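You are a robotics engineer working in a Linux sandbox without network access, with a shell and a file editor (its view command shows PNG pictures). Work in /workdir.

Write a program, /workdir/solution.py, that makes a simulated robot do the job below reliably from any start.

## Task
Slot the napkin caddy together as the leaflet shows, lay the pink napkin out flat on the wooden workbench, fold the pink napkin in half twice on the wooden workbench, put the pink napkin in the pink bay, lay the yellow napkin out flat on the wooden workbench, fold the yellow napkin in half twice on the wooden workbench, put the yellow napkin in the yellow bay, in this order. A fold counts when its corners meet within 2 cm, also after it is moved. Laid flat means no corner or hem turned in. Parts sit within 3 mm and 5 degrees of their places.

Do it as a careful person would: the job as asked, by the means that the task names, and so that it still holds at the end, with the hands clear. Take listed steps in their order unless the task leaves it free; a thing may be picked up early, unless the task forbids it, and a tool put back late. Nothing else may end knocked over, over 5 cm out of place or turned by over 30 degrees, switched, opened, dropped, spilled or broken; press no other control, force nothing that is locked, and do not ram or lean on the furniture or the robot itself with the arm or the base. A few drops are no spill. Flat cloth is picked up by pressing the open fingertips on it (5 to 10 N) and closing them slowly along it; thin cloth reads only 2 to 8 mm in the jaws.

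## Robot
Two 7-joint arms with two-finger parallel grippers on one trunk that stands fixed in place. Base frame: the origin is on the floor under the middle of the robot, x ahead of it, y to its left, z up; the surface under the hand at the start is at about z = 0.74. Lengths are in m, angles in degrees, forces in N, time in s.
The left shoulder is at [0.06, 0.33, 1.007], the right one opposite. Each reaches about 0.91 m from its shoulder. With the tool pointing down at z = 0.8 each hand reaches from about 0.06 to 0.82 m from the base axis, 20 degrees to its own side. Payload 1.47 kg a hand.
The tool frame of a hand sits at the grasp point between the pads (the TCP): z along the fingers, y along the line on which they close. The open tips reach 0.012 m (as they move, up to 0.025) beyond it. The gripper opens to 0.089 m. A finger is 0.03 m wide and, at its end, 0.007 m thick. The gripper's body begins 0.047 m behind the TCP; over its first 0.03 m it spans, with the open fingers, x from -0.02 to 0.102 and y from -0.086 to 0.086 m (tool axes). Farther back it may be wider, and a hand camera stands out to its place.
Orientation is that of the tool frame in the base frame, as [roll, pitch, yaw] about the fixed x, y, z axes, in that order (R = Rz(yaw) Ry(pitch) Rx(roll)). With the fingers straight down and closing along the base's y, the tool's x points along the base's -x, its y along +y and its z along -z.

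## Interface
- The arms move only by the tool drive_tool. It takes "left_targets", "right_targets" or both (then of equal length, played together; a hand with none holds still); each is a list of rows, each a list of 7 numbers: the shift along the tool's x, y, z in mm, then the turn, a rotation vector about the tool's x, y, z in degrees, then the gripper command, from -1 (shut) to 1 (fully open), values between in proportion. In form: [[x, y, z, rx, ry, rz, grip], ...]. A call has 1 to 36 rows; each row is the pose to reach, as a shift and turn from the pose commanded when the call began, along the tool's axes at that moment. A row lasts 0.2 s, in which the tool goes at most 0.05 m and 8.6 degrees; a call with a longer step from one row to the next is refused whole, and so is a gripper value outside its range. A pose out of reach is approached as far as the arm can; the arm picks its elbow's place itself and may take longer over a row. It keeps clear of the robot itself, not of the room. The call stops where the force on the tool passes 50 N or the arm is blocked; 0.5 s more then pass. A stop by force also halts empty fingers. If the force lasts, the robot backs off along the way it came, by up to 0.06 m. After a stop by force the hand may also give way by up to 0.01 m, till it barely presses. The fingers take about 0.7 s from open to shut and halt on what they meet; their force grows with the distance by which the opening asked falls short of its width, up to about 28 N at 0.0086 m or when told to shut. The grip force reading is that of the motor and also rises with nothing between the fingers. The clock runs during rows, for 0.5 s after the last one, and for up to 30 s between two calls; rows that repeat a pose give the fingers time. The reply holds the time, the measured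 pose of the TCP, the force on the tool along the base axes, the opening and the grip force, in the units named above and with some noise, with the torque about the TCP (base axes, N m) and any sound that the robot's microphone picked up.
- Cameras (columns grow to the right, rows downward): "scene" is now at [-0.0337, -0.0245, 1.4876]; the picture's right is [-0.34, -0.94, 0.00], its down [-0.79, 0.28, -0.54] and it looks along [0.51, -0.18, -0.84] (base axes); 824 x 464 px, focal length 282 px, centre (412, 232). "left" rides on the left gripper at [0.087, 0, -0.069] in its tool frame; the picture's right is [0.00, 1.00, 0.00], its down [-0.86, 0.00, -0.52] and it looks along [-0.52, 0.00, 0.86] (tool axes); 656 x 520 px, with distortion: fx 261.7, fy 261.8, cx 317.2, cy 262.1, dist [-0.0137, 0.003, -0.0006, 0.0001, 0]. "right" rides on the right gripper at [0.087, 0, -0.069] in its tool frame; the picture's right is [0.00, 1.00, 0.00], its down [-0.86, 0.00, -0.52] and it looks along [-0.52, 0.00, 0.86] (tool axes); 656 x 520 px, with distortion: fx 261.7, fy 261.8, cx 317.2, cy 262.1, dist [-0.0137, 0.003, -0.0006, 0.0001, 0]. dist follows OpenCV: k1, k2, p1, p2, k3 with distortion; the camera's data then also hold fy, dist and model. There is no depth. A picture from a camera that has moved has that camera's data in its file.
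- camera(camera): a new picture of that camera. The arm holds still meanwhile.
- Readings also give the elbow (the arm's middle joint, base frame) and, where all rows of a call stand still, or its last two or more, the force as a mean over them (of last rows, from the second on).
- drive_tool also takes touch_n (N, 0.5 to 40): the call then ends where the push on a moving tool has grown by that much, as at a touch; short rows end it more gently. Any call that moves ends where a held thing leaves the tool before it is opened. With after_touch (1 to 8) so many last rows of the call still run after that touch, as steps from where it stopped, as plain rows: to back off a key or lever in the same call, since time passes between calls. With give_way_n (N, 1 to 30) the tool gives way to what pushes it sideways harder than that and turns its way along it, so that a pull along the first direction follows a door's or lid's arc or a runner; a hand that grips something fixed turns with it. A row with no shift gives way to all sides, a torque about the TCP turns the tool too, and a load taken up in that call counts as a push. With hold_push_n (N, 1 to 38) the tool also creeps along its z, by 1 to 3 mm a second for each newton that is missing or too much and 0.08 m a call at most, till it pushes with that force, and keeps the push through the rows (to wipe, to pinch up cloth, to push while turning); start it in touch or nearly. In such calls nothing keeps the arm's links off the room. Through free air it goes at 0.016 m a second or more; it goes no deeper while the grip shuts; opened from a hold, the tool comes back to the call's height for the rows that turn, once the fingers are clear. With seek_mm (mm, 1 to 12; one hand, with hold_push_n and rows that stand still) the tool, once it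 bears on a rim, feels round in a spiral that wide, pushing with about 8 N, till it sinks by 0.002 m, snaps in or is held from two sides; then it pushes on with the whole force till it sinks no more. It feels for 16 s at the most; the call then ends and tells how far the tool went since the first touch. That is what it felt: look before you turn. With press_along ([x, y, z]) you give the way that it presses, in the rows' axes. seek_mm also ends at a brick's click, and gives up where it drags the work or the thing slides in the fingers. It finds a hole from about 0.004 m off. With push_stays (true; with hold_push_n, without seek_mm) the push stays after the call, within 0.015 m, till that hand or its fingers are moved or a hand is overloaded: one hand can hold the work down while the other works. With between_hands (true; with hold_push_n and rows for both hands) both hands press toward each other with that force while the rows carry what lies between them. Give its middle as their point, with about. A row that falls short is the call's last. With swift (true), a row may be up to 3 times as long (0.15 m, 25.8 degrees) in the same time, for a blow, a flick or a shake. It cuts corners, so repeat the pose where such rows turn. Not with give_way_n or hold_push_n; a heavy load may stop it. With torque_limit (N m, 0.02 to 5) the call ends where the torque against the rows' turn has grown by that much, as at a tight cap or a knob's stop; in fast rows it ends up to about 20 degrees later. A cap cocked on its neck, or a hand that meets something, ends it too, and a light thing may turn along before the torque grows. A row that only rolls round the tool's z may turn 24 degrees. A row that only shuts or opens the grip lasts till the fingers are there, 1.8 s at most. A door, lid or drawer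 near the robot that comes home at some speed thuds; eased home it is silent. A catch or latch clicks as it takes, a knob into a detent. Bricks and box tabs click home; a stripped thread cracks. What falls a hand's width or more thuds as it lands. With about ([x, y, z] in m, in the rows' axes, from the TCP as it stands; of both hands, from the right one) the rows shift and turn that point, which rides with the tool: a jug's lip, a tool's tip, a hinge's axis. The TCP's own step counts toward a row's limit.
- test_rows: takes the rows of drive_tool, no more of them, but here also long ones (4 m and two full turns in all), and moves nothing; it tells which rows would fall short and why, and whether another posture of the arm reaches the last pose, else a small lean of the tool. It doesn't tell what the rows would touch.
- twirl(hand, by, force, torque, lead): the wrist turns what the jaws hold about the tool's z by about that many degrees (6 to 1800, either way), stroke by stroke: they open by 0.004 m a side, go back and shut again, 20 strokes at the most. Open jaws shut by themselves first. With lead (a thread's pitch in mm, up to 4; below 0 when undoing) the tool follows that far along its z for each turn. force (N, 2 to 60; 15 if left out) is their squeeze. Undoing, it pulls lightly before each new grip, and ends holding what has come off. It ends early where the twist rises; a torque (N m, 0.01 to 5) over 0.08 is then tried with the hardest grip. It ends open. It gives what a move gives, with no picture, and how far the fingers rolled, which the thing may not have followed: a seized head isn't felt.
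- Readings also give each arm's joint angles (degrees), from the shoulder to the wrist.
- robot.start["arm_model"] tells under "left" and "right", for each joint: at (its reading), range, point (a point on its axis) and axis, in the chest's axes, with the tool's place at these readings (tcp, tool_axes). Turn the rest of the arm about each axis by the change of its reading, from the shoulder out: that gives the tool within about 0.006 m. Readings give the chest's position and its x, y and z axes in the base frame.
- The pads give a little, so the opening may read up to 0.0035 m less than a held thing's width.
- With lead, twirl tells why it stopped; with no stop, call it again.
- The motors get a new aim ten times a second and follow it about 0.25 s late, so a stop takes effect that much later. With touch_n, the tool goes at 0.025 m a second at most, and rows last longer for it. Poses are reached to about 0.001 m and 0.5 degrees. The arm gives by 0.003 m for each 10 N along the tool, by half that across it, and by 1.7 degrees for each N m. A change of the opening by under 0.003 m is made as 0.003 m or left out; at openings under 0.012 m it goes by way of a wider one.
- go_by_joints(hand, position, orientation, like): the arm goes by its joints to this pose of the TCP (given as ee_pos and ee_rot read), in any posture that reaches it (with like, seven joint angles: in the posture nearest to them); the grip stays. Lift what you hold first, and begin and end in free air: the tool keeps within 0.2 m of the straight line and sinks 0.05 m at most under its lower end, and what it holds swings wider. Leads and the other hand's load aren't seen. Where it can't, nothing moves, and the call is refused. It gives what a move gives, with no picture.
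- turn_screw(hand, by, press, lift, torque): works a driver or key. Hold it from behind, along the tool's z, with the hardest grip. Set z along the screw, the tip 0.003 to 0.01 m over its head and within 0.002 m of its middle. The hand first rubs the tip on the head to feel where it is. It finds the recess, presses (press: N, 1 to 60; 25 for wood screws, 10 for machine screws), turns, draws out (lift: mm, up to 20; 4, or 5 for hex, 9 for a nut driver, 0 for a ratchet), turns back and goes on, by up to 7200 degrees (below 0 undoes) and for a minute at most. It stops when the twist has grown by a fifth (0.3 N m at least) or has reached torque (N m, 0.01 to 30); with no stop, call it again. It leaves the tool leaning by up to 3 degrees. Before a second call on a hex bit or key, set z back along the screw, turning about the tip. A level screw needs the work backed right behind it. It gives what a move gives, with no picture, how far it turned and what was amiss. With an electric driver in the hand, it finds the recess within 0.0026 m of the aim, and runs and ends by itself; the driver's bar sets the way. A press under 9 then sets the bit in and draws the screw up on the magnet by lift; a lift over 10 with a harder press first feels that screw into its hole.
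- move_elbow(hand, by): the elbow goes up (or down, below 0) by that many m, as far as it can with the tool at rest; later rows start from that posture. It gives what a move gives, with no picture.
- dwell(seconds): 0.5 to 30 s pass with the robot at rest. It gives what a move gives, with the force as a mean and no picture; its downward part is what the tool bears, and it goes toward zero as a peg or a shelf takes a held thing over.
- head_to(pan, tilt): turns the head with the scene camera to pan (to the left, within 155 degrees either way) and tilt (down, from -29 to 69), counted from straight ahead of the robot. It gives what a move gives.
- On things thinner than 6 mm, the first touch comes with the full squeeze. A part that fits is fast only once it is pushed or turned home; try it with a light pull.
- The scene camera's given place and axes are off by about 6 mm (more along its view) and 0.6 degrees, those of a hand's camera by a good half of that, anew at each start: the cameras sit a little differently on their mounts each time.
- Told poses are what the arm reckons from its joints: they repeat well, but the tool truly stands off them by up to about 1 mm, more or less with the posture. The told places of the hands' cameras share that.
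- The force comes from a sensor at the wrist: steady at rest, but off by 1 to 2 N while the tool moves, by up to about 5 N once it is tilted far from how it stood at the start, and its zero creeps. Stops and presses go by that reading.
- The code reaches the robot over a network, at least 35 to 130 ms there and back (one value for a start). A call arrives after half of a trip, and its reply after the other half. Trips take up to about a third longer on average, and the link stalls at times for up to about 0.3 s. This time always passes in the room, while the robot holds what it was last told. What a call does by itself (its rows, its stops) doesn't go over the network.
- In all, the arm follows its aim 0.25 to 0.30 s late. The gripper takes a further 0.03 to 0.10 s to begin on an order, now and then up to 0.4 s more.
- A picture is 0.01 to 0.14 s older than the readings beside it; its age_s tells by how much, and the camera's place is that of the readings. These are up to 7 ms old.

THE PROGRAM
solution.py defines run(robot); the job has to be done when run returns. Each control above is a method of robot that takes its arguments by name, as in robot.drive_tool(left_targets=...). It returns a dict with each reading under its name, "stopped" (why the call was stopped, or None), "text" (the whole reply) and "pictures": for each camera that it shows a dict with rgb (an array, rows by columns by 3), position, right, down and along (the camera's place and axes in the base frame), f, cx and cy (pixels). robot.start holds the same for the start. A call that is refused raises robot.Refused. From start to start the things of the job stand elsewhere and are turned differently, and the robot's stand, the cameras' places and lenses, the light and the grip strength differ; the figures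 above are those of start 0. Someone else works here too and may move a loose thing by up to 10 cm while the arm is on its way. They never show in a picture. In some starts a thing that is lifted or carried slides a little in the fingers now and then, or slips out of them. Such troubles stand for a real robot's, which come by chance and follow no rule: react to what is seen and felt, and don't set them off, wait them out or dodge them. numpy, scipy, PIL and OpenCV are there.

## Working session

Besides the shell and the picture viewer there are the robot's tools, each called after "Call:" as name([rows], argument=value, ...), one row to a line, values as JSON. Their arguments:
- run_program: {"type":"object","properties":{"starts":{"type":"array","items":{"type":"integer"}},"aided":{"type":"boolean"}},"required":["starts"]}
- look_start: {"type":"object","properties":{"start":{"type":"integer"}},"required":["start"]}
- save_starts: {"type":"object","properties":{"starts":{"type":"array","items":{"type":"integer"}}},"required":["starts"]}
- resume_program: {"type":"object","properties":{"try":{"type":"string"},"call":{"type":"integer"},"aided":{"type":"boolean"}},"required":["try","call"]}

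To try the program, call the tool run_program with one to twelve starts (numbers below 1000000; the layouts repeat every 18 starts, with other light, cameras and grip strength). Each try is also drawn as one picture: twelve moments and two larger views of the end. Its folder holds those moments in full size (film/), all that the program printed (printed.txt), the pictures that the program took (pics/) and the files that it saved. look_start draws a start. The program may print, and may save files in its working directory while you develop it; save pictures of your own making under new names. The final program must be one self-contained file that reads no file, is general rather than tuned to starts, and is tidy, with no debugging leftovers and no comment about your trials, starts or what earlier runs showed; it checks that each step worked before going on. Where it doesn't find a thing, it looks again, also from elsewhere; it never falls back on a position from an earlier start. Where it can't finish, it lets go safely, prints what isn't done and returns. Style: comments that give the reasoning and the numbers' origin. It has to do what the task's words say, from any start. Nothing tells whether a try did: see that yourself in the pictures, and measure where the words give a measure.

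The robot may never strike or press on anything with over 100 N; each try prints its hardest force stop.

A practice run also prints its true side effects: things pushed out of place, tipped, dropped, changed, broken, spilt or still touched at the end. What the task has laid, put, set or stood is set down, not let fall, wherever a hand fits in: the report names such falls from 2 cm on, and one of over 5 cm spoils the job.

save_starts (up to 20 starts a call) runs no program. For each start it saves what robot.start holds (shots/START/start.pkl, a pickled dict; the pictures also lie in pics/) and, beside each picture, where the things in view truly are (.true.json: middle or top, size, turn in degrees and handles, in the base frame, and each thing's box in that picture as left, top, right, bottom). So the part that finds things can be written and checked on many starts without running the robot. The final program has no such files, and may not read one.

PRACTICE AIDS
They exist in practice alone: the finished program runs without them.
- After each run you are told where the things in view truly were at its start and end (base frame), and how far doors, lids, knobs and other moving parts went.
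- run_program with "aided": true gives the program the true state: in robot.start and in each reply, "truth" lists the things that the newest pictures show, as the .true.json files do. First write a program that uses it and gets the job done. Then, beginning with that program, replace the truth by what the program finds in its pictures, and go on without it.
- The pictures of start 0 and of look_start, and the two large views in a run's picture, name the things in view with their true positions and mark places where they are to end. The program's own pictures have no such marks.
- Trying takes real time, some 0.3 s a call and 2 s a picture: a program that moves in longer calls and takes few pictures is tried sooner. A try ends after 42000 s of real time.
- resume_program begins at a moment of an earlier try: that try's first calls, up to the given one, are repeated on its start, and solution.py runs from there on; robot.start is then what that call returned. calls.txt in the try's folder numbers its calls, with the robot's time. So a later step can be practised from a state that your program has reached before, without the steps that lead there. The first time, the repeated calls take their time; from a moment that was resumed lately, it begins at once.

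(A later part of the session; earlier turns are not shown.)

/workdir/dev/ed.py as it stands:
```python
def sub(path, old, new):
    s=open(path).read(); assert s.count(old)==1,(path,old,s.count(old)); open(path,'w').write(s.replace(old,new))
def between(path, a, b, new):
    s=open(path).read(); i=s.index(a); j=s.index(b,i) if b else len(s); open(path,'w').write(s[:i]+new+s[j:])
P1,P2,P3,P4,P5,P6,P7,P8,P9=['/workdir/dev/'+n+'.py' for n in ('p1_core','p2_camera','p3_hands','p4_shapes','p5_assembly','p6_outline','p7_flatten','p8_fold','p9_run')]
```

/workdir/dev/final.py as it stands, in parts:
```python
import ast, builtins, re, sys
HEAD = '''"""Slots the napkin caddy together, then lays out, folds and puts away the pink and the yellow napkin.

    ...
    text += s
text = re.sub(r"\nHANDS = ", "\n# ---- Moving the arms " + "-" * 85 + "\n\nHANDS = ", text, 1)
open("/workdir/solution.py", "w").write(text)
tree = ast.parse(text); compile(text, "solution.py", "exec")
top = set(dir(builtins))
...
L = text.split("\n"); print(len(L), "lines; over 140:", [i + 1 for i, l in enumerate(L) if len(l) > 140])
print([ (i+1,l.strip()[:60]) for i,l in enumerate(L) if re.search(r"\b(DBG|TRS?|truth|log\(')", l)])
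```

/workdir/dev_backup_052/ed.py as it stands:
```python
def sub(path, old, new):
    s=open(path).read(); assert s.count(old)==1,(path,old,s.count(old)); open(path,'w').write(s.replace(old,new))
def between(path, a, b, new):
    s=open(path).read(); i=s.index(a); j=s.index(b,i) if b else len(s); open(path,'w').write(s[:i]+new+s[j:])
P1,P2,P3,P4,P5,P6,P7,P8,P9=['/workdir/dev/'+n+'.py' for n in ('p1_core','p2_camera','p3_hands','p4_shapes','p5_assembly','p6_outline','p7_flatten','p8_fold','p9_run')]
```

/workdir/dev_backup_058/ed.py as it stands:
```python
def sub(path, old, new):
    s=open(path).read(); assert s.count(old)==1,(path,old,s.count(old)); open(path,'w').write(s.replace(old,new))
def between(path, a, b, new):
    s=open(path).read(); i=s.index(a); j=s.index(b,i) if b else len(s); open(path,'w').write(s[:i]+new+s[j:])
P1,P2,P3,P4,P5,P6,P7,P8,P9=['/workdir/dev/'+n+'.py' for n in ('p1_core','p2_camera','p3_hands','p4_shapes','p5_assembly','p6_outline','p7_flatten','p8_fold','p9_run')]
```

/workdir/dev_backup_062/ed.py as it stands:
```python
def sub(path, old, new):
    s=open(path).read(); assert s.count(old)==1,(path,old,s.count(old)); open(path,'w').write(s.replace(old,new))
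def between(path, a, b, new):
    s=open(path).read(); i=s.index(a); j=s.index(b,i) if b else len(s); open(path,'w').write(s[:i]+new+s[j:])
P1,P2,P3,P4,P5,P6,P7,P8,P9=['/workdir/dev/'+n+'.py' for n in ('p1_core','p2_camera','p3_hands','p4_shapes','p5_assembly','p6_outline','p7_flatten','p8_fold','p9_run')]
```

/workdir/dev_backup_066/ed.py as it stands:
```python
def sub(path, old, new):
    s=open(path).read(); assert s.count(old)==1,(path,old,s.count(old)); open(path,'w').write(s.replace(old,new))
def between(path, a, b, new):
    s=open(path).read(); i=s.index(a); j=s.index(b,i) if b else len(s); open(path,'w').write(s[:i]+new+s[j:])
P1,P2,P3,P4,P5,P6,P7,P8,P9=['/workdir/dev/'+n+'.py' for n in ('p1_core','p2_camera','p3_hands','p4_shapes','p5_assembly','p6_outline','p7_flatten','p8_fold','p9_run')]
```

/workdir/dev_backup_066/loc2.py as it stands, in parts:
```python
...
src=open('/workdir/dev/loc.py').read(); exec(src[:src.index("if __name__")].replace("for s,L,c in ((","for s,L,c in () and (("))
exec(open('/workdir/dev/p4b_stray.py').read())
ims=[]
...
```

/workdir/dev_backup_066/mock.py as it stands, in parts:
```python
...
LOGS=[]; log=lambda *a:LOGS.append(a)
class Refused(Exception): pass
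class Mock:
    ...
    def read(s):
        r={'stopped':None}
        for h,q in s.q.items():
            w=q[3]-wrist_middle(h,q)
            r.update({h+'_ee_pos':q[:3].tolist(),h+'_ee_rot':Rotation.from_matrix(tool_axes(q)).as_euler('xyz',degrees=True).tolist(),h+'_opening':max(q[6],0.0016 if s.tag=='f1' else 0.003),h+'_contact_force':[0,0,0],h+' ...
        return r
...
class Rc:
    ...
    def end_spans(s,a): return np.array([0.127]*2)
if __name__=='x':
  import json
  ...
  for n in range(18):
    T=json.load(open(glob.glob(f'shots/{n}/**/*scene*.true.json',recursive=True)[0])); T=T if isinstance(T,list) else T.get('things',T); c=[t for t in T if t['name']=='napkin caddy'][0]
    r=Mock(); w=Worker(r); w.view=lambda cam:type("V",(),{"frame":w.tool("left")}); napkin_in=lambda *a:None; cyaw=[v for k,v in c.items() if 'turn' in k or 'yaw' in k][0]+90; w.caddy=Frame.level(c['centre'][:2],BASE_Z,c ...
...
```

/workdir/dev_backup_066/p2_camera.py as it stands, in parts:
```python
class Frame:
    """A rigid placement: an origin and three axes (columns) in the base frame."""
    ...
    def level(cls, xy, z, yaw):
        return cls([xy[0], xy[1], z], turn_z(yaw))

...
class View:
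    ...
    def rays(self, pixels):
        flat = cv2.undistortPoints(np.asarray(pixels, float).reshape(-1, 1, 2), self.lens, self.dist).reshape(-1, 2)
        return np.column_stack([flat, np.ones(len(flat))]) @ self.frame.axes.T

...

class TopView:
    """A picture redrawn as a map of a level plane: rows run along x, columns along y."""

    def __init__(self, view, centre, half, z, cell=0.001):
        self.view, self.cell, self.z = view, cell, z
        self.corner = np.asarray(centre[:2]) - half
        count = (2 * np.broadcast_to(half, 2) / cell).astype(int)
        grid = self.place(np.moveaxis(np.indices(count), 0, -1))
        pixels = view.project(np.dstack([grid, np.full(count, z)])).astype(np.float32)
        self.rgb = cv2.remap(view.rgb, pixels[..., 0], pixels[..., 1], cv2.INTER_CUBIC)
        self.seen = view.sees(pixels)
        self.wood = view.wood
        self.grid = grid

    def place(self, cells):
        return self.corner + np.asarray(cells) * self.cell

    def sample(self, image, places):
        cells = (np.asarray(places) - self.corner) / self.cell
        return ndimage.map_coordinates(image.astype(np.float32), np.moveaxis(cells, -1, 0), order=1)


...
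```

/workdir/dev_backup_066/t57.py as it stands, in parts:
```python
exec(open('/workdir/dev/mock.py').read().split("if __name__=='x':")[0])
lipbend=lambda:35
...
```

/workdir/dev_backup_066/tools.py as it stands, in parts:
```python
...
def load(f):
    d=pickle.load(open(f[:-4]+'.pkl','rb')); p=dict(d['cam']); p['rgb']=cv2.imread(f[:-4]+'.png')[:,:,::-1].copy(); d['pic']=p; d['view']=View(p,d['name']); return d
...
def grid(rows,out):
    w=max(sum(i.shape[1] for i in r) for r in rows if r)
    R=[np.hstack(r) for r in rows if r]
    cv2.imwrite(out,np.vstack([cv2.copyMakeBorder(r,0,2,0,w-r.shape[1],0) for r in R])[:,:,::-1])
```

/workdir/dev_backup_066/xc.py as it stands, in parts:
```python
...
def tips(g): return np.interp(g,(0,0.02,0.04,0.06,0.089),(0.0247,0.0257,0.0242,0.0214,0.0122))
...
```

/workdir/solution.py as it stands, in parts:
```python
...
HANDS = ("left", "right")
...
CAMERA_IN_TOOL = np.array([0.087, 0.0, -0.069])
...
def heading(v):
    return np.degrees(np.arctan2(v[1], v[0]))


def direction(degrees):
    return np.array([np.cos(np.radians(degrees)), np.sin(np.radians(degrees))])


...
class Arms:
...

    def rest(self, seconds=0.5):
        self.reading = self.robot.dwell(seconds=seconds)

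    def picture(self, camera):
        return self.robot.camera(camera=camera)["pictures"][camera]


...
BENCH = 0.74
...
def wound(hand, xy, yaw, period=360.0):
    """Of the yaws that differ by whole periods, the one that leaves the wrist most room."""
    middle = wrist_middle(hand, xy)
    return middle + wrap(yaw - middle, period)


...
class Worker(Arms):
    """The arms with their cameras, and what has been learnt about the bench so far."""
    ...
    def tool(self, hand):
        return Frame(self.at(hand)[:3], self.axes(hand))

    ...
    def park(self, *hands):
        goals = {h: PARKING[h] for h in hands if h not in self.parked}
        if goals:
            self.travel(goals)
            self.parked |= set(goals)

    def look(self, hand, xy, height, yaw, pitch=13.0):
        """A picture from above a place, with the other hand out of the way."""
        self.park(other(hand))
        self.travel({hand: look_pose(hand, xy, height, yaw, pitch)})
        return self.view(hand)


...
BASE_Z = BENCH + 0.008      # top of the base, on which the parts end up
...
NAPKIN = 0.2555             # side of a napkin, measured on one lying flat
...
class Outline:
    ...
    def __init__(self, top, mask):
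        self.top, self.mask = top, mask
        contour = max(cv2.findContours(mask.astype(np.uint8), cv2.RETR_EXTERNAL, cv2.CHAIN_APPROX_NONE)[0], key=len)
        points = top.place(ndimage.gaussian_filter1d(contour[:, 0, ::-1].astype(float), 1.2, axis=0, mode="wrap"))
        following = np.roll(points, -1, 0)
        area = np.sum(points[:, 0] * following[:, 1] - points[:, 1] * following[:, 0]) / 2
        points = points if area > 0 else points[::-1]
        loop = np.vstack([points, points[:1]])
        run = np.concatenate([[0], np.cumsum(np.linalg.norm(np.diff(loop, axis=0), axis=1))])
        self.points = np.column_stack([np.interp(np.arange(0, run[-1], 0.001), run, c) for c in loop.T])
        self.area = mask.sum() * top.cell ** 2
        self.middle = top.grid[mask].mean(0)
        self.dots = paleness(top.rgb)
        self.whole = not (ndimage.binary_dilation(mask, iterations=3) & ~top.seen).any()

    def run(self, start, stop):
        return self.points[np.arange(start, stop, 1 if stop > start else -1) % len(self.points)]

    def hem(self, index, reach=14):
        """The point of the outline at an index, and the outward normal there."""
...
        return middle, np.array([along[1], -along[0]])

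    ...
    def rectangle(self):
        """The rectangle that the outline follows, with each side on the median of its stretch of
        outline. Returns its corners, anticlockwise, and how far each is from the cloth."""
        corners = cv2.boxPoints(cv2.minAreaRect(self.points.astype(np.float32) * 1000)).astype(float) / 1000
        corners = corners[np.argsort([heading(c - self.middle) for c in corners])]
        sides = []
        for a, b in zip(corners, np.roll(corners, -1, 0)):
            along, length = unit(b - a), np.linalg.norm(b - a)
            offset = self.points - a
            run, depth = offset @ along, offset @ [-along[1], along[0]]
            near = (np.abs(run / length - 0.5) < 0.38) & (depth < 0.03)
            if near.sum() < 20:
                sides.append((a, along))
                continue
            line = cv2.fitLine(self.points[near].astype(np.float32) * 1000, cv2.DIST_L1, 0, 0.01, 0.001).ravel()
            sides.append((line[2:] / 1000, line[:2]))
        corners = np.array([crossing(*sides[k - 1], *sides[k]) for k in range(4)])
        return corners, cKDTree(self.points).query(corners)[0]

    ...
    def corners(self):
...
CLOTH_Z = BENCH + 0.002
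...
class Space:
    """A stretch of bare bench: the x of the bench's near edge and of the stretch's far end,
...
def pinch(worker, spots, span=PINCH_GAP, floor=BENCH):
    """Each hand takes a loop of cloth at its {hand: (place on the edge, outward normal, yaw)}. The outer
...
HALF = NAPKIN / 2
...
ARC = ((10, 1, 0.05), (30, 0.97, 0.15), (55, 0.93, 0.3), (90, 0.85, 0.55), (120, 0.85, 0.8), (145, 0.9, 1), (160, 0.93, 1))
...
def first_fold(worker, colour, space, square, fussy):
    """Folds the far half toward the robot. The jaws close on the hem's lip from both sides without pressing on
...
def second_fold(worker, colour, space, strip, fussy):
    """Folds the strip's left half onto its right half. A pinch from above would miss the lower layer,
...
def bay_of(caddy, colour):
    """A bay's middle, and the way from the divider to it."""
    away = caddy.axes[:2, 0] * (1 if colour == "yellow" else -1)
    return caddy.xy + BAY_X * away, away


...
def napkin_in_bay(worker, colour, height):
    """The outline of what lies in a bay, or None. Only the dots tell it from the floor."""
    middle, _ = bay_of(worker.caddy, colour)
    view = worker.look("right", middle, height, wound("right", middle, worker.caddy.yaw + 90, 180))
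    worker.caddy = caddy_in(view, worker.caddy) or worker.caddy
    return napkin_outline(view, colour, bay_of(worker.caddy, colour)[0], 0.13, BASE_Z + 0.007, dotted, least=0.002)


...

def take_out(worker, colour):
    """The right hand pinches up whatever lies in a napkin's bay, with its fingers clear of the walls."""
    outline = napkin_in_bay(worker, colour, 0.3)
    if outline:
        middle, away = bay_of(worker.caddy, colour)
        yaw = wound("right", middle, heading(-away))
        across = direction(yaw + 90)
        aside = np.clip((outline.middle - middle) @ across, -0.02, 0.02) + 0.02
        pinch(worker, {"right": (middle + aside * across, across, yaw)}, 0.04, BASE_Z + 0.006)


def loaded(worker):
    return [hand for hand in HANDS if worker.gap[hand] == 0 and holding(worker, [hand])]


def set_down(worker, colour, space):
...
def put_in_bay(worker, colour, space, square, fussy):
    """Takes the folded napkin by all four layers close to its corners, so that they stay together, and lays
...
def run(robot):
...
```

```bash
cd /workdir && sed -n '626p;797p;1431p;1845p' solution.py; grep -n "rays\|on_plane\|\.rest(" dev/p[1-9]*.py | grep -v p7_cloth; grep -n "parked" solution.py
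```

```text
    lights = [np.where(colour_masks(view.rgb, view.wood)[shape.colour], np.log((view.smooth[..., 1] + 1) / view.wood[2]), -2) for view in views]
    views = [worker.look(hand, near.xy + k * (0.1 * direction(yaw) + 0.05 * direction(yaw + 90)), 0.32, yaw, 13 + 17 * k) for k in (1, 0, -1)]
            space = Space(near, xs[blocked & (np.abs(ys - y) < NAPKIN / 2 + 0.015)].min(initial=near + 0.35), y, left, cKDTree(top.grid[trays]))
    path = [tip_pose(axis + radius * k * np.cos(np.radians(angle)) * out + miss * angle / 180, CLOTH_Z + radius * k * np.sin(np.radians(angle)),
dev/p2_camera.py:70:    def rays(self, pixels):
dev/p2_camera.py:74:    def on_plane(self, pixels, z):
dev/p2_camera.py:75:        rays = self.rays(pixels)
dev/p2_camera.py:76:        return self.frame.origin + rays * ((z - self.frame.origin[2]) / rays[:, 2])[:, None]
dev/p4_shapes.py:3:# Sizes of the caddy's parts and trays, measured on close pictures. Each thing's frame lies in the
dev/p4_shapes.py:6:TRAY_Z = BENCH + 0.006      # floors of the trays
dev/p6_outline.py:157:        """True if no side is more than under or over a size, and the outline strays by no more than rough."""
dev/p7_flatten.py:50:    the y of its middle and of the bench's left edge, and the places that trays take up."""
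dev/p7_flatten.py:52:    def __init__(self, near, end, y, left, trays):
dev/p7_flatten.py:53:        self.near, self.end, self.y, self.left, self.trays = near, end, y, left, trays
dev/p7_flatten.py:61:        return place[0] > self.near + margin and place[1] < self.left - margin and self.trays.query(place)[0] > 0.019
dev/p7_flatten.py:73:    """Finds the bench's edges and the deepest stretch in front of the trays that both hands can work on."""
dev/p7_flatten.py:86:        trays = ndimage.maximum_filter(floors, 15)          # with their rims and what those hide
dev/p7_flatten.py:87:        blocked = trays | ~off_caddy(worker, top.grid)
dev/p7_flatten.py:90:            space = Space(near, xs[blocked & (np.abs(ys - y) < NAPKIN / 2 + 0.015)].min(initial=near + 0.35), y, left, cKDTree(top.grid[trays]))
382:        self.parked = set()
395:        self.parked -= set(goals)
405:        goals = {h: PARKING[h] for h in hands if h not in self.parked}
408:            self.parked |= set(goals)
1530:    empty = sorted(spots, key=lambda h: h in worker.parked)
2077:    if "right" in worker.parked:
2139:        worker.parked.discard(hand)
```

```bash
cd /workdir && cat > /tmp/e3.py <<'EOF'
exec(open('/workdir/dev/ed.py').read())
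between(P2,'\n    def rays(','\n\nclass TopView','')
between(P1,'    def rest(','    def picture(','')
P4B='/workdir/dev/p4b_stray.py'
sub(P4B,'''np.log((view.smooth[..., 1] + 1) / view.wood[2]), -2) for view in views]''','''np.log((view.smooth[..., 1] + 1) / view.wood[2]), -2)
              for view in views]''')
sub(P5,'''0.32, yaw, 13 + 17 * k) for k in (1, 0, -1)]''','''0.32, yaw, 13 + 17 * k)
             for k in (1, 0, -1)]''')
sub(P7,'''            space = Space(near, xs[blocked & (np.abs(ys - y) < NAPKIN / 2 + 0.015)].min(initial=near + 0.35), y, left, cKDTree(top.grid[trays]))
''','''            end = xs[blocked & (np.abs(ys - y) < NAPKIN / 2 + 0.015)].min(initial=near + 0.35)
            space = Space(near, end, y, left, cKDTree(top.grid[trays]))
''')
sub(P8,'''* out + miss * angle / 180, CLOTH_Z + radius * k * np.sin(np.radians(angle)),
                     yaw, 0, rolls[0] + share * (rolls[1] - rolls[0])) for angle, k, share in ARC]''','''* out + miss * angle / 180,
                     CLOTH_Z + radius * k * np.sin(np.radians(angle)), yaw, 0, rolls[0] + share * (rolls[1] - rolls[0]))
            for angle, k, share in ARC]''')
sub(P6,'''        run = np.concatenate([[0], np.cumsum(np.linalg.norm(np.diff(loop, axis=0), axis=1))])
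        self.points = np.column_stack([np.interp(np.arange(0, run[-1], 0.001), run, c) for c in loop.T])''','''        way = np.concatenate([[0], np.cumsum(np.linalg.norm(np.diff(loop, axis=0), axis=1))])
        self.points = np.column_stack([np.interp(np.arange(0, way[-1], 0.001), way, c) for c in loop.T])''')
sub(P6,'''            run, depth = offset @ along, offset @ [-along[1], along[0]]
            near = (np.abs(run / length - 0.5) < 0.38)''','''            share, depth = offset @ along / length, offset @ [-along[1], along[0]]
            near = (np.abs(share - 0.5) < 0.38)''')
sub('/workdir/dev/final.py',', text, 1)',', text, count=1)')
sub('/workdir/dev/final.py',r'\b(DBG|TRS?|truth|log\(\')'.replace("\\'","'"),r"\b(DBG|TRS?\(|truth|log\(')")
EOF
python3 /tmp/e3.py; python3 dev/final.py; sed -n 60,76p dev/p2_camera.py
cat > dev/mock2.py <<'EOF'
import glob,json,os,sys,pickle
__name__='x'
exec(open('/workdir/solution.py').read())
src=open('/workdir/dev/mock.py').read()
exec(src[src.index('class Refused'):src.index("if __name__=='x'")].replace("r={'stopped':None}","r={'stopped':None,'time_s':0}"))
LEFT=[.308,.408,.558,.558,.408,.408,.408,.458,.458,.458,.458,.408,.258,.508,.458,.408,.458,.458]
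X0=[.25,.25,.25,.3,.25,.25,.25,.25,.2,.2,.2,.2,.2,.25,.3,.25,.2,.2]
for n in range(18):
    T=json.load(open(glob.glob(f'shots/{n}/**/*scene*.true.json',recursive=True)[0])); T=T if isinstance(T,list) else T.get('things',T); c=[t for t in T if t['name']=='napkin caddy'][0]
    r=Mock(); w=Worker(r); eyes=[]
    def view(cam):
        eyes.append(w.tool(cam).out(CAMERA_IN_TOOL)); return type("V",(),{"frame":w.tool(cam),"camera":cam})
    w.view=view; cyaw=c['yaw']+90; w.caddy=Frame.level(c['centre'][:2],BASE_Z,cyaw)
    sp=Space(X0[n],X0[n]+0.3,w.caddy.xy[1]+0.37,LEFT[n],cKDTree([[9,9]])); size=[[HALF,NAPKIN]]
    def see_napkin(worker,colour,space,height=0.4):
        xy=worker.last_seen[colour]; worker.look('left',xy,height,wound('left',xy,180)); return Rc(xy,size[0])
    napkin_outline=lambda v,c,m,*a,**k:Rc(m,[HALF]*2,cyaw); Rectangle=lambda o,y:o; bench_edge=lambda *a:None; corner_shade=lambda *a:0
    mode={}; base=[]
    def caddy_at(v,g): return None if mode['blind'] and v.camera=='right' and w.gap['right']==0 else g
    def top_height(views,places,floor):
        assert places.shape==(35,35,2); base.append(int(1000*np.linalg.norm(eyes[-1]-eyes[-3]))); return 0.02*(mode['bad'] and floor>BENCH)
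    out=[]
    for col in ('pink','yellow'):
      for mode['blind'],mode['bad'] in ((0,0),(1,0),(0,1)):
        w.last_seen[col]=sp.middle; sq=Rc(sp.middle,[NAPKIN]*2); size[0]=[HALF,NAPKIN]
        r.tag='f1'; w.last_seen[col]=sp.middle-[0.064,0]; st=first_fold(w,col,sp,sq,True)
        r.tag='f2'; sq=second_fold(w,col,sp,st,True); size[0]=[HALF,HALF]; sq.size=np.array([HALF,HALF])
        r.tag='bay%s%d%d'%(col[0],mode['blind'],mode['bad'])
        try: put_in_bay(w,col,sp,sq,True); out.append('ok')
        except Spoilt as e: out.append('spoilt')
    w.park(*HANDS)
    print(n,round(cyaw),out,base[:2],base[6:8],{k:v[0] for k,v in r.worst.items()})
EOF
python3 dev/mock2.py
```

```text
unused top: ['run']
unused attrs: []
unused methods: []
2193 lines; over 140: []
[]
    def sees(self, pixels):
        """True where a pixel is in the picture and clear of the hand's own wide-open fingers."""
        u, v = pixels[..., 0], pixels[..., 1]
        inside = (u > 1) & (v > 1) & (u < self.rgb.shape[1] - 2) & (v < self.rgb.shape[0] - 2)
        if self.camera == "scene":
            return inside
        # The open fingers rise from row 440 to row 295, 85 to 190 px either side of the middle.
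        side = np.abs(u - self.lens[0, 2])
        return inside & (v < 440) & ((v < 290) | (side < 75) | (side > 150 + 1.1 * (v - 290)))


class TopView:
    """A picture redrawn as a map of a level plane: rows run along x, columns along y."""

    def __init__(self, view, centre, half, z, cell=0.001):
        self.view, self.cell, self.z = view, cell, z
        self.corner = np.asarray(centre[:2]) - half
0 0 ['ok', 'ok', 'spoilt', 'ok', 'ok', 'spoilt'] [80, 110] [80, 110] {('bayp00', 'right', 'wrist'): np.float64(-28.06), ('bayp10', 'right', 'wrist'): np.float64(-28.06), ('bayp01', 'right', 'wrist'): np.float64(-28.06)}
1 0 ['ok', 'ok', 'spoilt', 'ok', 'ok', 'spoilt'] [80, 110] [80, 110] {('bayp00', 'right', 'wrist'): np.float64(-12.807), ('bayp10', 'right', 'wrist'): np.float64(-12.807), ('bayp01', 'right', 'wrist'): np.float64(-12.807)}
2 0 ['ok', 'ok', 'spoilt', 'ok', 'ok', 'spoilt'] [80, 110] [80, 110] {}
3 0 ['ok', 'ok', 'spoilt', 'ok', 'ok', 'spoilt'] [80, 110] [80, 110] {}
4 -2 ['ok', 'ok', 'spoilt', 'ok', 'ok', 'spoilt'] [80, 110] [80, 110] {('bayp00', 'right', 'wrist'): np.float64(-5.487), ('bayp10', 'right', 'wrist'): np.float64(-5.487), ('bayp01', 'right', 'wrist'): np.float64(-5.487)}
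5 0 ['ok', 'ok', 'spoilt', 'ok', 'ok', 'spoilt'] [80, 110] [80, 110] {('bayp00', 'right', 'wrist'): np.float64(-12.807), ('bayp10', 'right', 'wrist'): np.float64(-12.807), ('bayp01', 'right', 'wrist'): np.float64(-12.807)}
6 0 ['ok', 'ok', 'spoilt', 'ok', 'ok', 'spoilt'] [80, 110] [80, 110] {('bayp00', 'right', 'wrist'): np.float64(-12.807), ('bayp10', 'right', 'wrist'): np.float64(-12.807), ('bayp01', 'right', 'wrist'): np.float64(-12.807)}
7 0 ['ok', 'ok', 'spoilt', 'ok', 'ok', 'spoilt'] [80, 110] [80, 110] {('bayp00', 'right', 'wrist'): np.float64(-4.601), ('bayp10', 'right', 'wrist'): np.float64(-4.601), ('bayp01', 'right', 'wrist'): np.float64(-4.601)}
8 -5 ['ok', 'ok', 'spoilt', 'ok', 'ok', 'spoilt'] [80, 110] [80, 110] {}
9 2 ['ok', 'ok', 'spoilt', 'ok', 'ok', 'spoilt'] [80, 110] [80, 110] {('bayp00', 'right', 'wrist'): np.float64(-6.731), ('bayp10', 'right', 'wrist'): np.float64(-6.731), ('bayp01', 'right', 'wrist'): np.float64(-6.731)}
10 0 ['ok', 'ok', 'spoilt', 'ok', 'ok', 'spoilt'] [80, 110] [80, 110] {('bayp00', 'right', 'wrist'): np.float64(-3.375), ('bayp10', 'right', 'wrist'): np.float64(-3.375), ('bayp01', 'right', 'wrist'): np.float64(-3.375)}
11 183 ['ok', 'ok', 'spoilt', 'ok', 'ok', 'spoilt'] [80, 110] [80, 110] {('bayy00', 'right', 'wrist'): np.float64(-15.886), ('bayy10', 'right', 'wrist'): np.float64(-15.886), ('bayy01', 'right', 'wrist'): np.float64(-15.886)}
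12 -12 ['ok', 'ok', 'spoilt', 'ok', 'ok', 'spoilt'] [80, 110] [80, 110] {('bayp00', 'right', 'wrist'): np.float64(-20.29), ('bayp10', 'right', 'wrist'): np.float64(-20.29), ('bayp01', 'right', 'wrist'): np.float64(-20.29)}
13 0 ['ok', 'ok', 'spoilt', 'ok', 'ok', 'spoilt'] [80, 110] [80, 110] {}
14 0 ['ok', 'ok', 'spoilt', 'ok', 'ok', 'spoilt'] [80, 110] [80, 110] {('bayp00', 'right', 'wrist'): np.float64(-5.524), ('bayp10', 'right', 'wrist'): np.float64(-5.524), ('bayp01', 'right', 'wrist'): np.float64(-5.524)}
15 0 ['ok', 'ok', 'spoilt', 'ok', 'ok', 'spoilt'] [80, 110] [80, 110] {('bayp00', 'right', 'wrist'): np.float64(-12.807), ('bayp10', 'right', 'wrist'): np.float64(-12.807), ('bayp01', 'right', 'wrist'): np.float64(-12.807)}
16 0 ['ok', 'ok', 'spoilt', 'ok', 'ok', 'spoilt'] [80, 110] [80, 110] {('bayp00', 'right', 'wrist'): np.float64(-3.375), ('bayp10', 'right', 'wrist'): np.float64(-3.375), ('bayp01', 'right', 'wrist'): np.float64(-3.375)}
17 0 ['ok', 'ok', 'spoilt', 'ok', 'ok', 'spoilt'] [80, 110] [80, 110] {('bayp00', 'right', 'wrist'): np.float64(-3.375), ('bayp10', 'right', 'wrist'): np.float64(-3.375), ('bayp01', 'right', 'wrist'): np.float64(-3.375)}
```

```bash
cd /workdir && cat > dev/reg.py <<'EOF'
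import pickle,glob,re,os,numpy as np,cv2
NEW={}; exec(open('/workdir/solution.py').read(),NEW)
OLD={'log':lambda *a:None,'state':lambda *a:None}
for p in 'p1_core p2_camera p3_hands p4_shapes p4b_stray p5_assembly p6_outline p7_flatten p8_fold'.split(): exec(open(f'/workdir/dev_backup_066/{p}.py').read(),OLD)
print('caddy edges same',np.allclose(np.sort(NEW['CADDY'].edges,0),np.sort(OLD['CADDY'].edges,0)))
CB=pickle.load(open('/tmp/cb.pkl','rb')); ok=[]
for s in CB:
    v=NEW['View'](s['pic'],'right',s['mount']); T=np.array(s['tr']['centre'][:2]); g=NEW['Frame'].level(s['guess'][0],0.748,s['guess'][1])
    f=NEW['caddy_at'](v,g); ok.append('%d>%s'%(1000*np.linalg.norm(g.xy-T),f and int(1000*np.linalg.norm(f.xy-T))))
print(*ok)
CC=pickle.load(open('/tmp/cc.pkl','rb')); ok=[]; rng=np.random.default_rng(0)
for s in CC[::4]:
    v=NEW['View'](s['pic'],s['name'],s['mount']); T=np.array(s['tr']['centre'][:2]); g=NEW['Frame'].level(T+rng.uniform(-.07,.07,2),0.748,s['c']['yaw']+90+rng.uniform(-10,10))
    f=NEW['caddy_in'](v,g); ok.append('%s'%(f and int(1000*np.linalg.norm(f.xy-T))))
print(*ok)
n=0;bad=0
for run in ('runs/065_start192','runs/065_start199'):
  for k in range(36,70,2):
    d=pickle.load(open(f'{run}/v{k:03d}.pkl','rb')); pic=dict(d['cam'],rgb=cv2.imread(f'{run}/v{k:03d}.png')[:,:,::-1].copy()); res=[]
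    if d['name']!='left': continue
    for M in (OLD,NEW):
        o=M['napkin_outline'](M['View'](pic,'left'),'pink',np.array(pic['position'][:2]),0.3,0.742)
        if o is None: break
        r=M['Rectangle'](o,0)
        res.append(np.hstack([[c['index'],*c['tip'],*c['out'],c['angle'],*c['skew']] for c in o.corners()]+[r.size,r.tips.ravel(),o.hem(30)[1],M['corner_shade'](o,r,np.array([-1,-1]))]))
    if res: n+=1; bad+=not np.allclose(*res)
print(n,'outlines, differing',bad)
EOF
python3 dev/reg.py
```

```text
caddy edges same True
0>0 0>0 0>0 1>0 1>1 1>1 1>1 0>0 2>2 1>2 0>0 0>1 1>0 0>1 2>3 2>2 0>1 0>1 0>1 0>1 0>1 1>1 38>None 1>1 1>0 0>0 1>1 1>1 1>2 2>2 36>None 1>1 1>1 46>None 46>None 1>1 0>1 0>0 38>None 1>1 17>None 43>None 0>0 0>1 44>None 2>1 2>2 0>1 1>1 2>1
0 0 1 0 2 0 1 2 1 0 1 0 1 0 1 0 1 1 0 1 1 1 1 0 1 1 1 1
25 outlines, differing 0
```

```bash
cd /workdir && diff <(cat dev_backup_066/p{1_core,2_camera,3_hands,4_shapes,4b_stray,5_assembly,6_outline,7_flatten}.py) <(sed -n '1,/Folding a napkin and putting/p' solution.py) | grep '^[<>]' | grep -v "^< *\(log\|state\)(" | cut -c1-170 | head -150; tail -48 solution.py
```

```text
> """Slots the napkin caddy together, then lays out, folds and puts away the pink and the yellow napkin.
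> 
> Everything is located in the hand cameras' pictures, which are calibrated on the caddy's base first.
> Each step is checked by eye or by touch and done again if it went wrong. Lengths are in m, angles in degrees.
> """
> # ---- Moving the arms -------------------------------------------------------------------------------------
> 
<     def rest(self, seconds=0.5):
<         self.reading = self.robot.dwell(seconds=seconds)
< 
> # ---- Pictures --------------------------------------------------------------------------------------------
> 
> 
<     def rays(self, pixels):
<         flat = cv2.undistortPoints(np.asarray(pixels, float).reshape(-1, 1, 2), self.lens, self.dist).reshape(-1, 2)
<         return np.column_stack([flat, np.ones(len(flat))]) @ self.frame.axes.T
< 
<     def on_plane(self, pixels, z):
<         rays = self.rays(pixels)
<         return self.frame.origin + rays * ((z - self.frame.origin[2]) / rays[:, 2])[:, None]
< 
> # ---- Reach and travel ------------------------------------------------------------------------------------
> 
> # ---- The rigid things, and how they are measured ---------------------------------------------------------
> 
> def caddy_shape(side, divider):
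>     """The assembled caddy. Its walls hide the base's edges, so it is measured by the sides' tops and the divider's."""
>     walls = [edge(box(0, y, side.length / 2, side.thickness / 2), side.height, "white") for y in (-SIDE_Y, SIDE_Y)]
>     holes = [edge([x, y] + HOLE, side.height, "white") for x in (-BAY_X, BAY_X) for y in (-SIDE_Y, SIDE_Y)]
>     arch = divider.edges[divider.edges[:, 2] > 0]
>     across = np.hstack([arch[:, :3] @ turn_z(90).T, arch[:, 3:6] @ turn_z(90).T, arch[:, 6:]])
>     return Shape("caddy", BASE_Z, [*walls, *holes, across], [])
> 
> 
< 
< def caddy_shape():
<     """The assembled caddy. Its walls hide the base's edges, so it is told by the sides' tops and the divider's."""
<     edges, patches = [], [(("teal",), box(0, 0, 0.004, 0.075), 0.4)]
<     for y in (-SIDE_Y, SIDE_Y):
<         edges.append(edge(box(0, y, 0.181, 0.006), SIDE.height, "white"))
<         edges += [edge([x, y] + HOLE, SIDE.height, "white") for x in (-BAY_X, BAY_X)]
<         patches += [(("white", "grey"), box(0, y, 0.18, 0.005), 0.5), (("white", "grey"), box(0, 1.3 * y, 0.17, 0.005), -0.2)]
<         patches += [(("white", "grey"), box(x, y, 0.012, 0.005), -0.15) for x in (-0.195, 0.195)]
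<     arch = DIVIDER.edges[DIVIDER.edges[:, 2] > 0]
<     edges.append(np.hstack([arch[:, :3] @ turn_z(90).T, arch[:, 3:6] @ turn_z(90).T, arch[:, 6:]]))
<     return Shape("caddy", BASE_Z, edges, patches, SIDE.height)
< 
< 
< CADDY = caddy_shape()
> CADDY = caddy_shape(SIDE, DIVIDER)
<     lights = [np.where(colour_masks(view.rgb, view.wood)[shape.colour], np.log((view.smooth[..., 1] + 1) / view.wood[2]), -2) for view in views]
>     lights = [np.where(colour_masks(view.rgb, view.wood)[shape.colour], np.log((view.smooth[..., 1] + 1) / view.wood[2]), -2)
>               for view in views]
> # ---- Slotting the caddy together -------------------------------------------------------------------------
> 
< def find_caddy(worker, hand=None):
> def caddy_at(view, guess):
>     """The assembled caddy if this picture shows it close to the guess, else None."""
>     frame, points = fit(view, CADDY, guess)
>     # The holes tell whether it is shifted along its length. Of the 64 points on their rims,
>     # a hand with a napkin in it leaves over 20 in view; chance matches 16 at most.
>     x, y = np.abs(points[:, :2]).T
>     return frame if len(points) > 150 and (np.hypot(x - BAY_X, y - SIDE_Y) < 0.004).sum() > 19 else None
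> 
> 
> def caddy_in(view, guess):
>     """The assembled caddy, searched for by its bays' colours if it isn't at the guess, or None."""
>     return caddy_at(view, guess) or caddy_at(view, search(view, BASE, guess.xy, 0.32)[0])
> 
> 
> def find_caddy(worker, seen_in):
>     """Notes where the caddy stands now; seen_in is base_in while it is being built, and caddy_in afterwards."""
<         view = from_above(worker, guess, 0.3, hand)
<         found = base_in(view, guess)
>         found = seen_in(from_above(worker, guess, 0.3), guess)
<             return view
<     raise Failed("the caddy's base was not found")
>             return
>     raise Failed("the caddy was not found")
<         find_caddy(worker)
>         find_caddy(worker, base_in)
<     views = [worker.look(hand, near.xy + k * (0.1 * direction(yaw) + 0.05 * direction(yaw + 90)), 0.32, yaw, 13 + 17 * k) for k in (1, 0, -1)]
>     views = [worker.look(hand, near.xy + k * (0.1 * direction(yaw) + 0.05 * direction(yaw + 90)), 0.32, yaw, 13 + 17 * k)
>              for k in (1, 0, -1)]
<         find_caddy(worker)
>         find_caddy(worker, base_in)
> # ---- Seeing cloth ----------------------------------------------------------------------------------------
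> 
<     """Middle, direction (first to last point) and scatter of a run of points."""
>     """Middle and direction (first to last point) of a run of points."""
<     _, spread, axes = np.linalg.svd(points - middle, full_matrices=False)
<     along = axes[0] * np.sign(axes[0] @ (points[-1] - points[0]) or 1.0)
<     return middle, along, spread[1] / np.sqrt(len(points))
>     along = np.linalg.svd(points - middle, full_matrices=False)[2][0]
>     return middle, along * np.sign(along @ (points[-1] - points[0]) or 1.0)
<         run = np.concatenate([[0], np.cumsum(np.linalg.norm(np.diff(loop, axis=0), axis=1))])
<         self.points = np.column_stack([np.interp(np.arange(0, run[-1], 0.001), run, c) for c in loop.T])
>         way = np.concatenate([[0], np.cumsum(np.linalg.norm(np.diff(loop, axis=0), axis=1))])
>         self.points = np.column_stack([np.interp(np.arange(0, way[-1], 0.001), way, c) for c in loop.T])
<         middle, along, _ = fit_line(self.run(index - reach, index + reach + 1))
>         middle, along = fit_line(self.run(index - reach, index + reach + 1))
<             run, depth = offset @ along, offset @ [-along[1], along[0]]
<             near = (np.abs(run / length - 0.5) < 0.38) & (depth < 0.03)
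>             share, depth = offset @ along / length, offset @ [-along[1], along[0]]
>             near = (np.abs(share - 0.5) < 0.38) & (depth < 0.03)
<         """Direction (mod 90 degrees) and clearness of the dot lattice round a place."""
>         """Direction (mod 90 degrees) of the dot lattice round a place."""
<             return 0.0, 0.0
>             return 0.0
<         both = np.sqrt(waves[:30] * waves[30:]) / np.sqrt(weight.sum() * (weight * dots ** 2).sum())
<         return angles[both.argmax()], both.max()
>         return angles[(waves[:30] * waves[30:]).argmax()]
<         """Every sharp bend of the outline, with how much it looks like a corner of the cloth itself."""
>         """Every sharp bend of the outline, with its angle and how far each leg runs askew to the cloth's hems."""
<             first, second = fit_line(self.run(index - 10, index - 42)), fit_line(self.run(index + 10, index + 42))
<             out = -unit(first[1] + second[1])
<             near = self.run(index - 12, index + 13)
<             index += int((near @ out).argmax()) - 12
<             tip = self.points[index % len(self.points)]
<             angle = np.degrees(np.arccos(np.clip(first[1] @ second[1], -1, 1)))
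<             rows, clear = self.lattice(tip - 0.024 * out)
<             skew = [abs(wrap(heading(leg[1]) - rows - 45, 90)) for leg in (first, second)]
<             found.append(dict(index=index % len(self.points), tip=tip, out=out, angle=angle, skew=skew, clear=clear,
<                               blunt=(crossing(*first[:2], *second[:2]) - tip) @ out, rough=max(first[2], second[2])))
>             legs = [fit_line(self.run(index + way * 10, index + way * 42))[1] for way in (-1, 1)]
>             out = -unit(legs[0] + legs[1])
>             index = (index + int((self.run(index - 12, index + 13) @ out).argmax()) - 12) % len(self.points)
>             tip = self.points[index]
>             rows = self.lattice(tip - 0.024 * out)
>             found.append(dict(index=index, tip=tip, out=out, angle=np.degrees(np.arccos(np.clip(legs[0] @ legs[1], -1, 1))),
>                               skew=[abs(wrap(heading(leg) - rows - 45, 90)) for leg in legs]))
> # ---- Laying a napkin out flat ----------------------------------------------------------------------------
> 
< PATIENCE = 6000             # s on the robot's clock after which no napkin is laid out anew
> PATIENCE = 5000             # s on the robot's clock after which no napkin is laid out anew
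<         find_caddy(worker)
>         find_caddy(worker, caddy_in)
<             space = Space(near, xs[blocked & (np.abs(ys - y) < NAPKIN / 2 + 0.015)].min(initial=near + 0.35), y, left, cKDTree(top.grid[trays]))
>             end = xs[blocked & (np.abs(ys - y) < NAPKIN / 2 + 0.015)].min(initial=near + 0.35)
>             space = Space(near, end, y, left, cKDTree(top.grid[trays]))
> 
> 
> # ---- Folding a napkin and putting it away ----------------------------------------------------------------
    worker.go("left", *(tip_pose(place - back * square.left, z, yaw, 0, roll) for back, z, roll in (
        (0, 0.752, -60), (0.006, 0.749, -20), (0.008, 0.748, 5), (0.03, 0.8, 0), (0.08, 0.88, 0))), step=0.022)
    drawn = lay_in_bay(worker, colour) if hand_over(worker, depth) else None
    if drawn is not None and lies_in_bay(worker, colour, drawn, fussy):
        return
    if not loaded(worker):
        take_out(worker, colour)
    set_down(worker, colour, space)
    raise Spoilt("the " + colour + " napkin did not get into its bay folded")


# ---- The job ---------------------------------------------------------------------------------------------


def stow_napkin(worker, colour, later):
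    """One napkin's three steps; later is the other's colour while that still lies on the bench.
    After a step that went wrong the napkin is laid out anew."""
    dice = np.random.default_rng(0)
    space = survey(worker)
    if later:
        clear_space(worker, colour, later, space)
    for attempt in range(15):
        try:
            square = lay_flat(worker, colour, later, space, attempt > 0, dice)
            # The finer tests of the corners are dropped in the end, in case the light keeps failing them.
            fussy = attempt < 5 and worker.reading["time_s"] < 0.7 * PATIENCE
            strip = first_fold(worker, colour, space, square, fussy)
            square = second_fold(worker, colour, space, strip, fussy)
            put_in_bay(worker, colour, space, square, fussy)
            return
        except Spoilt as trouble:
            print("Starting this napkin over: %s." % trouble)
            find_caddy(worker, caddy_in)
    raise Failed("the " + colour + " napkin kept coming out wrong")


def run(robot):
    worker = Worker(robot)
    jobs = [("slot the caddy together", assemble, ()),
            ("lay out, fold and put away the pink napkin", stow_napkin, ("pink", "yellow")),
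            ("lay out, fold and put away the yellow napkin", stow_napkin, ("yellow", None))]
    for done, (_, job, arguments) in enumerate(jobs):
        try:
            job(worker, *arguments)
        except (Failed, robot.Refused) as trouble:      # each step puts down what it holds before it gives up
            print("Not done: %s (%s)." % ("; ".join(name for name, _, _ in jobs[done:]), trouble))
            break
    worker.park(*HANDS)
```

```bash
cd /workdir && for f in runs/065*/log.txt; do grep -E "INBAY|PINCH|SPOILT|NOTE rim" $f | awk '/INBAY/{b=1;next} /SPOILT/{if(b)printf "| "; b=0} b&&/PINCH|rim/{printf "%s %s %s ", $(NF-2),$(NF-1),$NF}'; echo; done
cat > /tmp/e4.py <<'EOF'
exec(open('/workdir/dev/ed.py').read())
between(P8,'def take_out','def loaded','''def take_out(worker, colour):
    """The right hand pinches up whatever lies in a napkin's bay, with its fingers clear of the walls."""
    for side in (1, -1, 0):
        outline = napkin_in_bay(worker, colour, 0.3)
        if outline is None:
            return
        middle, away = bay_of(worker.caddy, colour)
        yaw = wound("right", middle, heading(-away))
        across = direction(yaw + 90)
        aside = np.clip((outline.middle - middle) @ across + 0.02 * (side - 1), -0.02, 0.02) + 0.02
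        if pinch(worker, {"right": (middle + aside * across, across, yaw)}, 0.04, BASE_Z + 0.006):
            return


''')
sub(P8,'''    for side in (1, -1, 0):
        outline = napkin_in_bay''','''    for shift in (0, -0.02, 0.02):
        outline = napkin_in_bay''')
sub(P8,'@ across + 0.02 * (side - 1), -0.02','@ across + shift, -0.02')
EOF
python3 /tmp/e4.py; python3 dev/final.py; python3 dev/mock2.py | cut -c1-90 | head -4; sed -n '/^def take_out/,/^def loaded/p' solution.py; cp solution.py dev/solution_066.py; df -h /workdir | tail -1
```

```text
PINCH 2 [0.0] PINCH 0 [0.0019] 2 [0.0019, 0.0027] 2 [0.0023, 0.0023] PINCH 2 [0.0019] | PINCH 2 [0.0019] | PINCH 2 [0.0019] | 
PINCH 2 [0.0032] 2 [0.0017, 0.0027] 2 [0.0017, 0.0] 0 [0.0017, 0.0021] 2 [0.0023, 0.0021] 2 [0.0023, 0.0023] 2 [0.0, 0.0] 0 [0.0021, 0.0021] 2 [0.0017, 0.0021] 2 [0.0021, 0.0021] PINCH 2 [0.0021] | PINCH 2 [0.0017] | 
PINCH 2 [0.0021] 2 [0.0024, 0.0021] PINCH 2 [0.0003] PINCH 0 [0.0] 2 [0.0024, 0.0027] PINCH 2 [0.0024] 2 [0.0021, 0.0021] 2 [0.0, 0.0024] 0 [0.0024, 0.0024] 2 [0.0024, 0.0024] 2 [0.0015, 0.0021] 2 [0.0021, 0.0075] PINCH 2 [0.0021] | 
PINCH 2 [0.0015] 2 [0.0021, 0.0025] PINCH 2 [0.0021] 2 [0.0015, 0.0021] 2 [0.0021, 0.0025] 2 [0.0091, 0.0025] 2 [0.0025, 0.0025] PINCH 2 [0.0036] | 
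PINCH 2 [0.0019] 2 [0.0019, 0.0085] PINCH 2 [0.0019] | PINCH 2 [0.0019] | PINCH 2 [0.0022] | 
PINCH 2 [0.0023] 2 [0.0021, 0.0023] 2 [0.0016, 0.0021] 2 [0.0021, 0.0021] PINCH 2 [0.0023] | PINCH 2 [0.0016] | c1377] NOTE rim | 
PINCH 2 [0.0016] 2 [0.0019, 0.0029] PINCH 2 [0.0016] 2 [0.0019, 0.0019] 2 [0.0019, 0.0016] 2 [0.0019, 0.0] 0 [0.0019, 0.0019] 2 [0.0019, 0.0] 0 [0.0019, 0.0091] PINCH 2 [0.004] 2 [0.0019, 0.0019] PINCH 2 [0.0048] 2 [0.0024, 0.0019] 2 [0.0016, 0.0019] 2 [0.0019, 0.0019] | 
PINCH 2 [0.0024] 2 [0.0024, 0.0024] 2 [0.0024, 0.0083] 2 [0.0019, 0.0019] PINCH 2 [0.0024] | PINCH 2 [0.0019] | 
PINCH 2 [0.0016] 2 [0.0058, 0.0019] 2 [0.0019, 0.0019] PINCH 2 [0.0019] | PINCH 2 [0.0] PINCH 0 [0.0045] | 
PINCH 2 [0.0026] 2 [0.0019, 0.0019] 2 [0.0019, 0.0019] PINCH 2 [0.0019] | PINCH 2 [0.0019] | 
2 [0.0022, 0.0022] 2 [0.0036, 0.0014] PINCH 2 [0.0022] 2 [0.0022, 0.0029] 2 [0.0025, 0.0025] 2 [0.0029, 0.0025] 2 [0.0076, 0.0025] 2 [0.0022, 0.0022] 2 [0.0022, 0.0083] 2 [0.0022, 0.0022] PINCH 2 [0.0032] | 
PINCH 2 [0.0015] 2 [0.0024, 0.002] 2 [0.002, 0.002] PINCH 2 [0.002] | PINCH 2 [0.0028] | 
unused top: ['run']
unused attrs: []
unused methods: []
2196 lines; over 140: []
[]
0 0 ['ok', 'ok', 'spoilt', 'ok', 'ok', 'spoilt'] [80, 110] [80, 110] {('bayp00', 'right', 
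1 0 ['ok', 'ok', 'spoilt', 'ok', 'ok', 'spoilt'] [80, 110] [80, 110] {('bayp00', 'right', 
2 0 ['ok', 'ok', 'spoilt', 'ok', 'ok', 'spoilt'] [80, 110] [80, 110] {}
3 0 ['ok', 'ok', 'spoilt', 'ok', 'ok', 'spoilt'] [80, 110] [80, 110] {}
def take_out(worker, colour):
    """The right hand pinches up whatever lies in a napkin's bay, with its fingers clear of the walls."""
    for shift in (0, -0.02, 0.02):
        outline = napkin_in_bay(worker, colour, 0.3)
        if outline is None:
            return
        middle, away = bay_of(worker.caddy, colour)
        yaw = wound("right", middle, heading(-away))
        across = direction(yaw + 90)
        aside = np.clip((outline.middle - middle) @ across + shift, -0.02, 0.02) + 0.02
        if pinch(worker, {"right": (middle + aside * across, across, yaw)}, 0.04, BASE_Z + 0.006):
            return


def loaded(worker):
/dev/vda        252G  7.9G   74G  10% /
```

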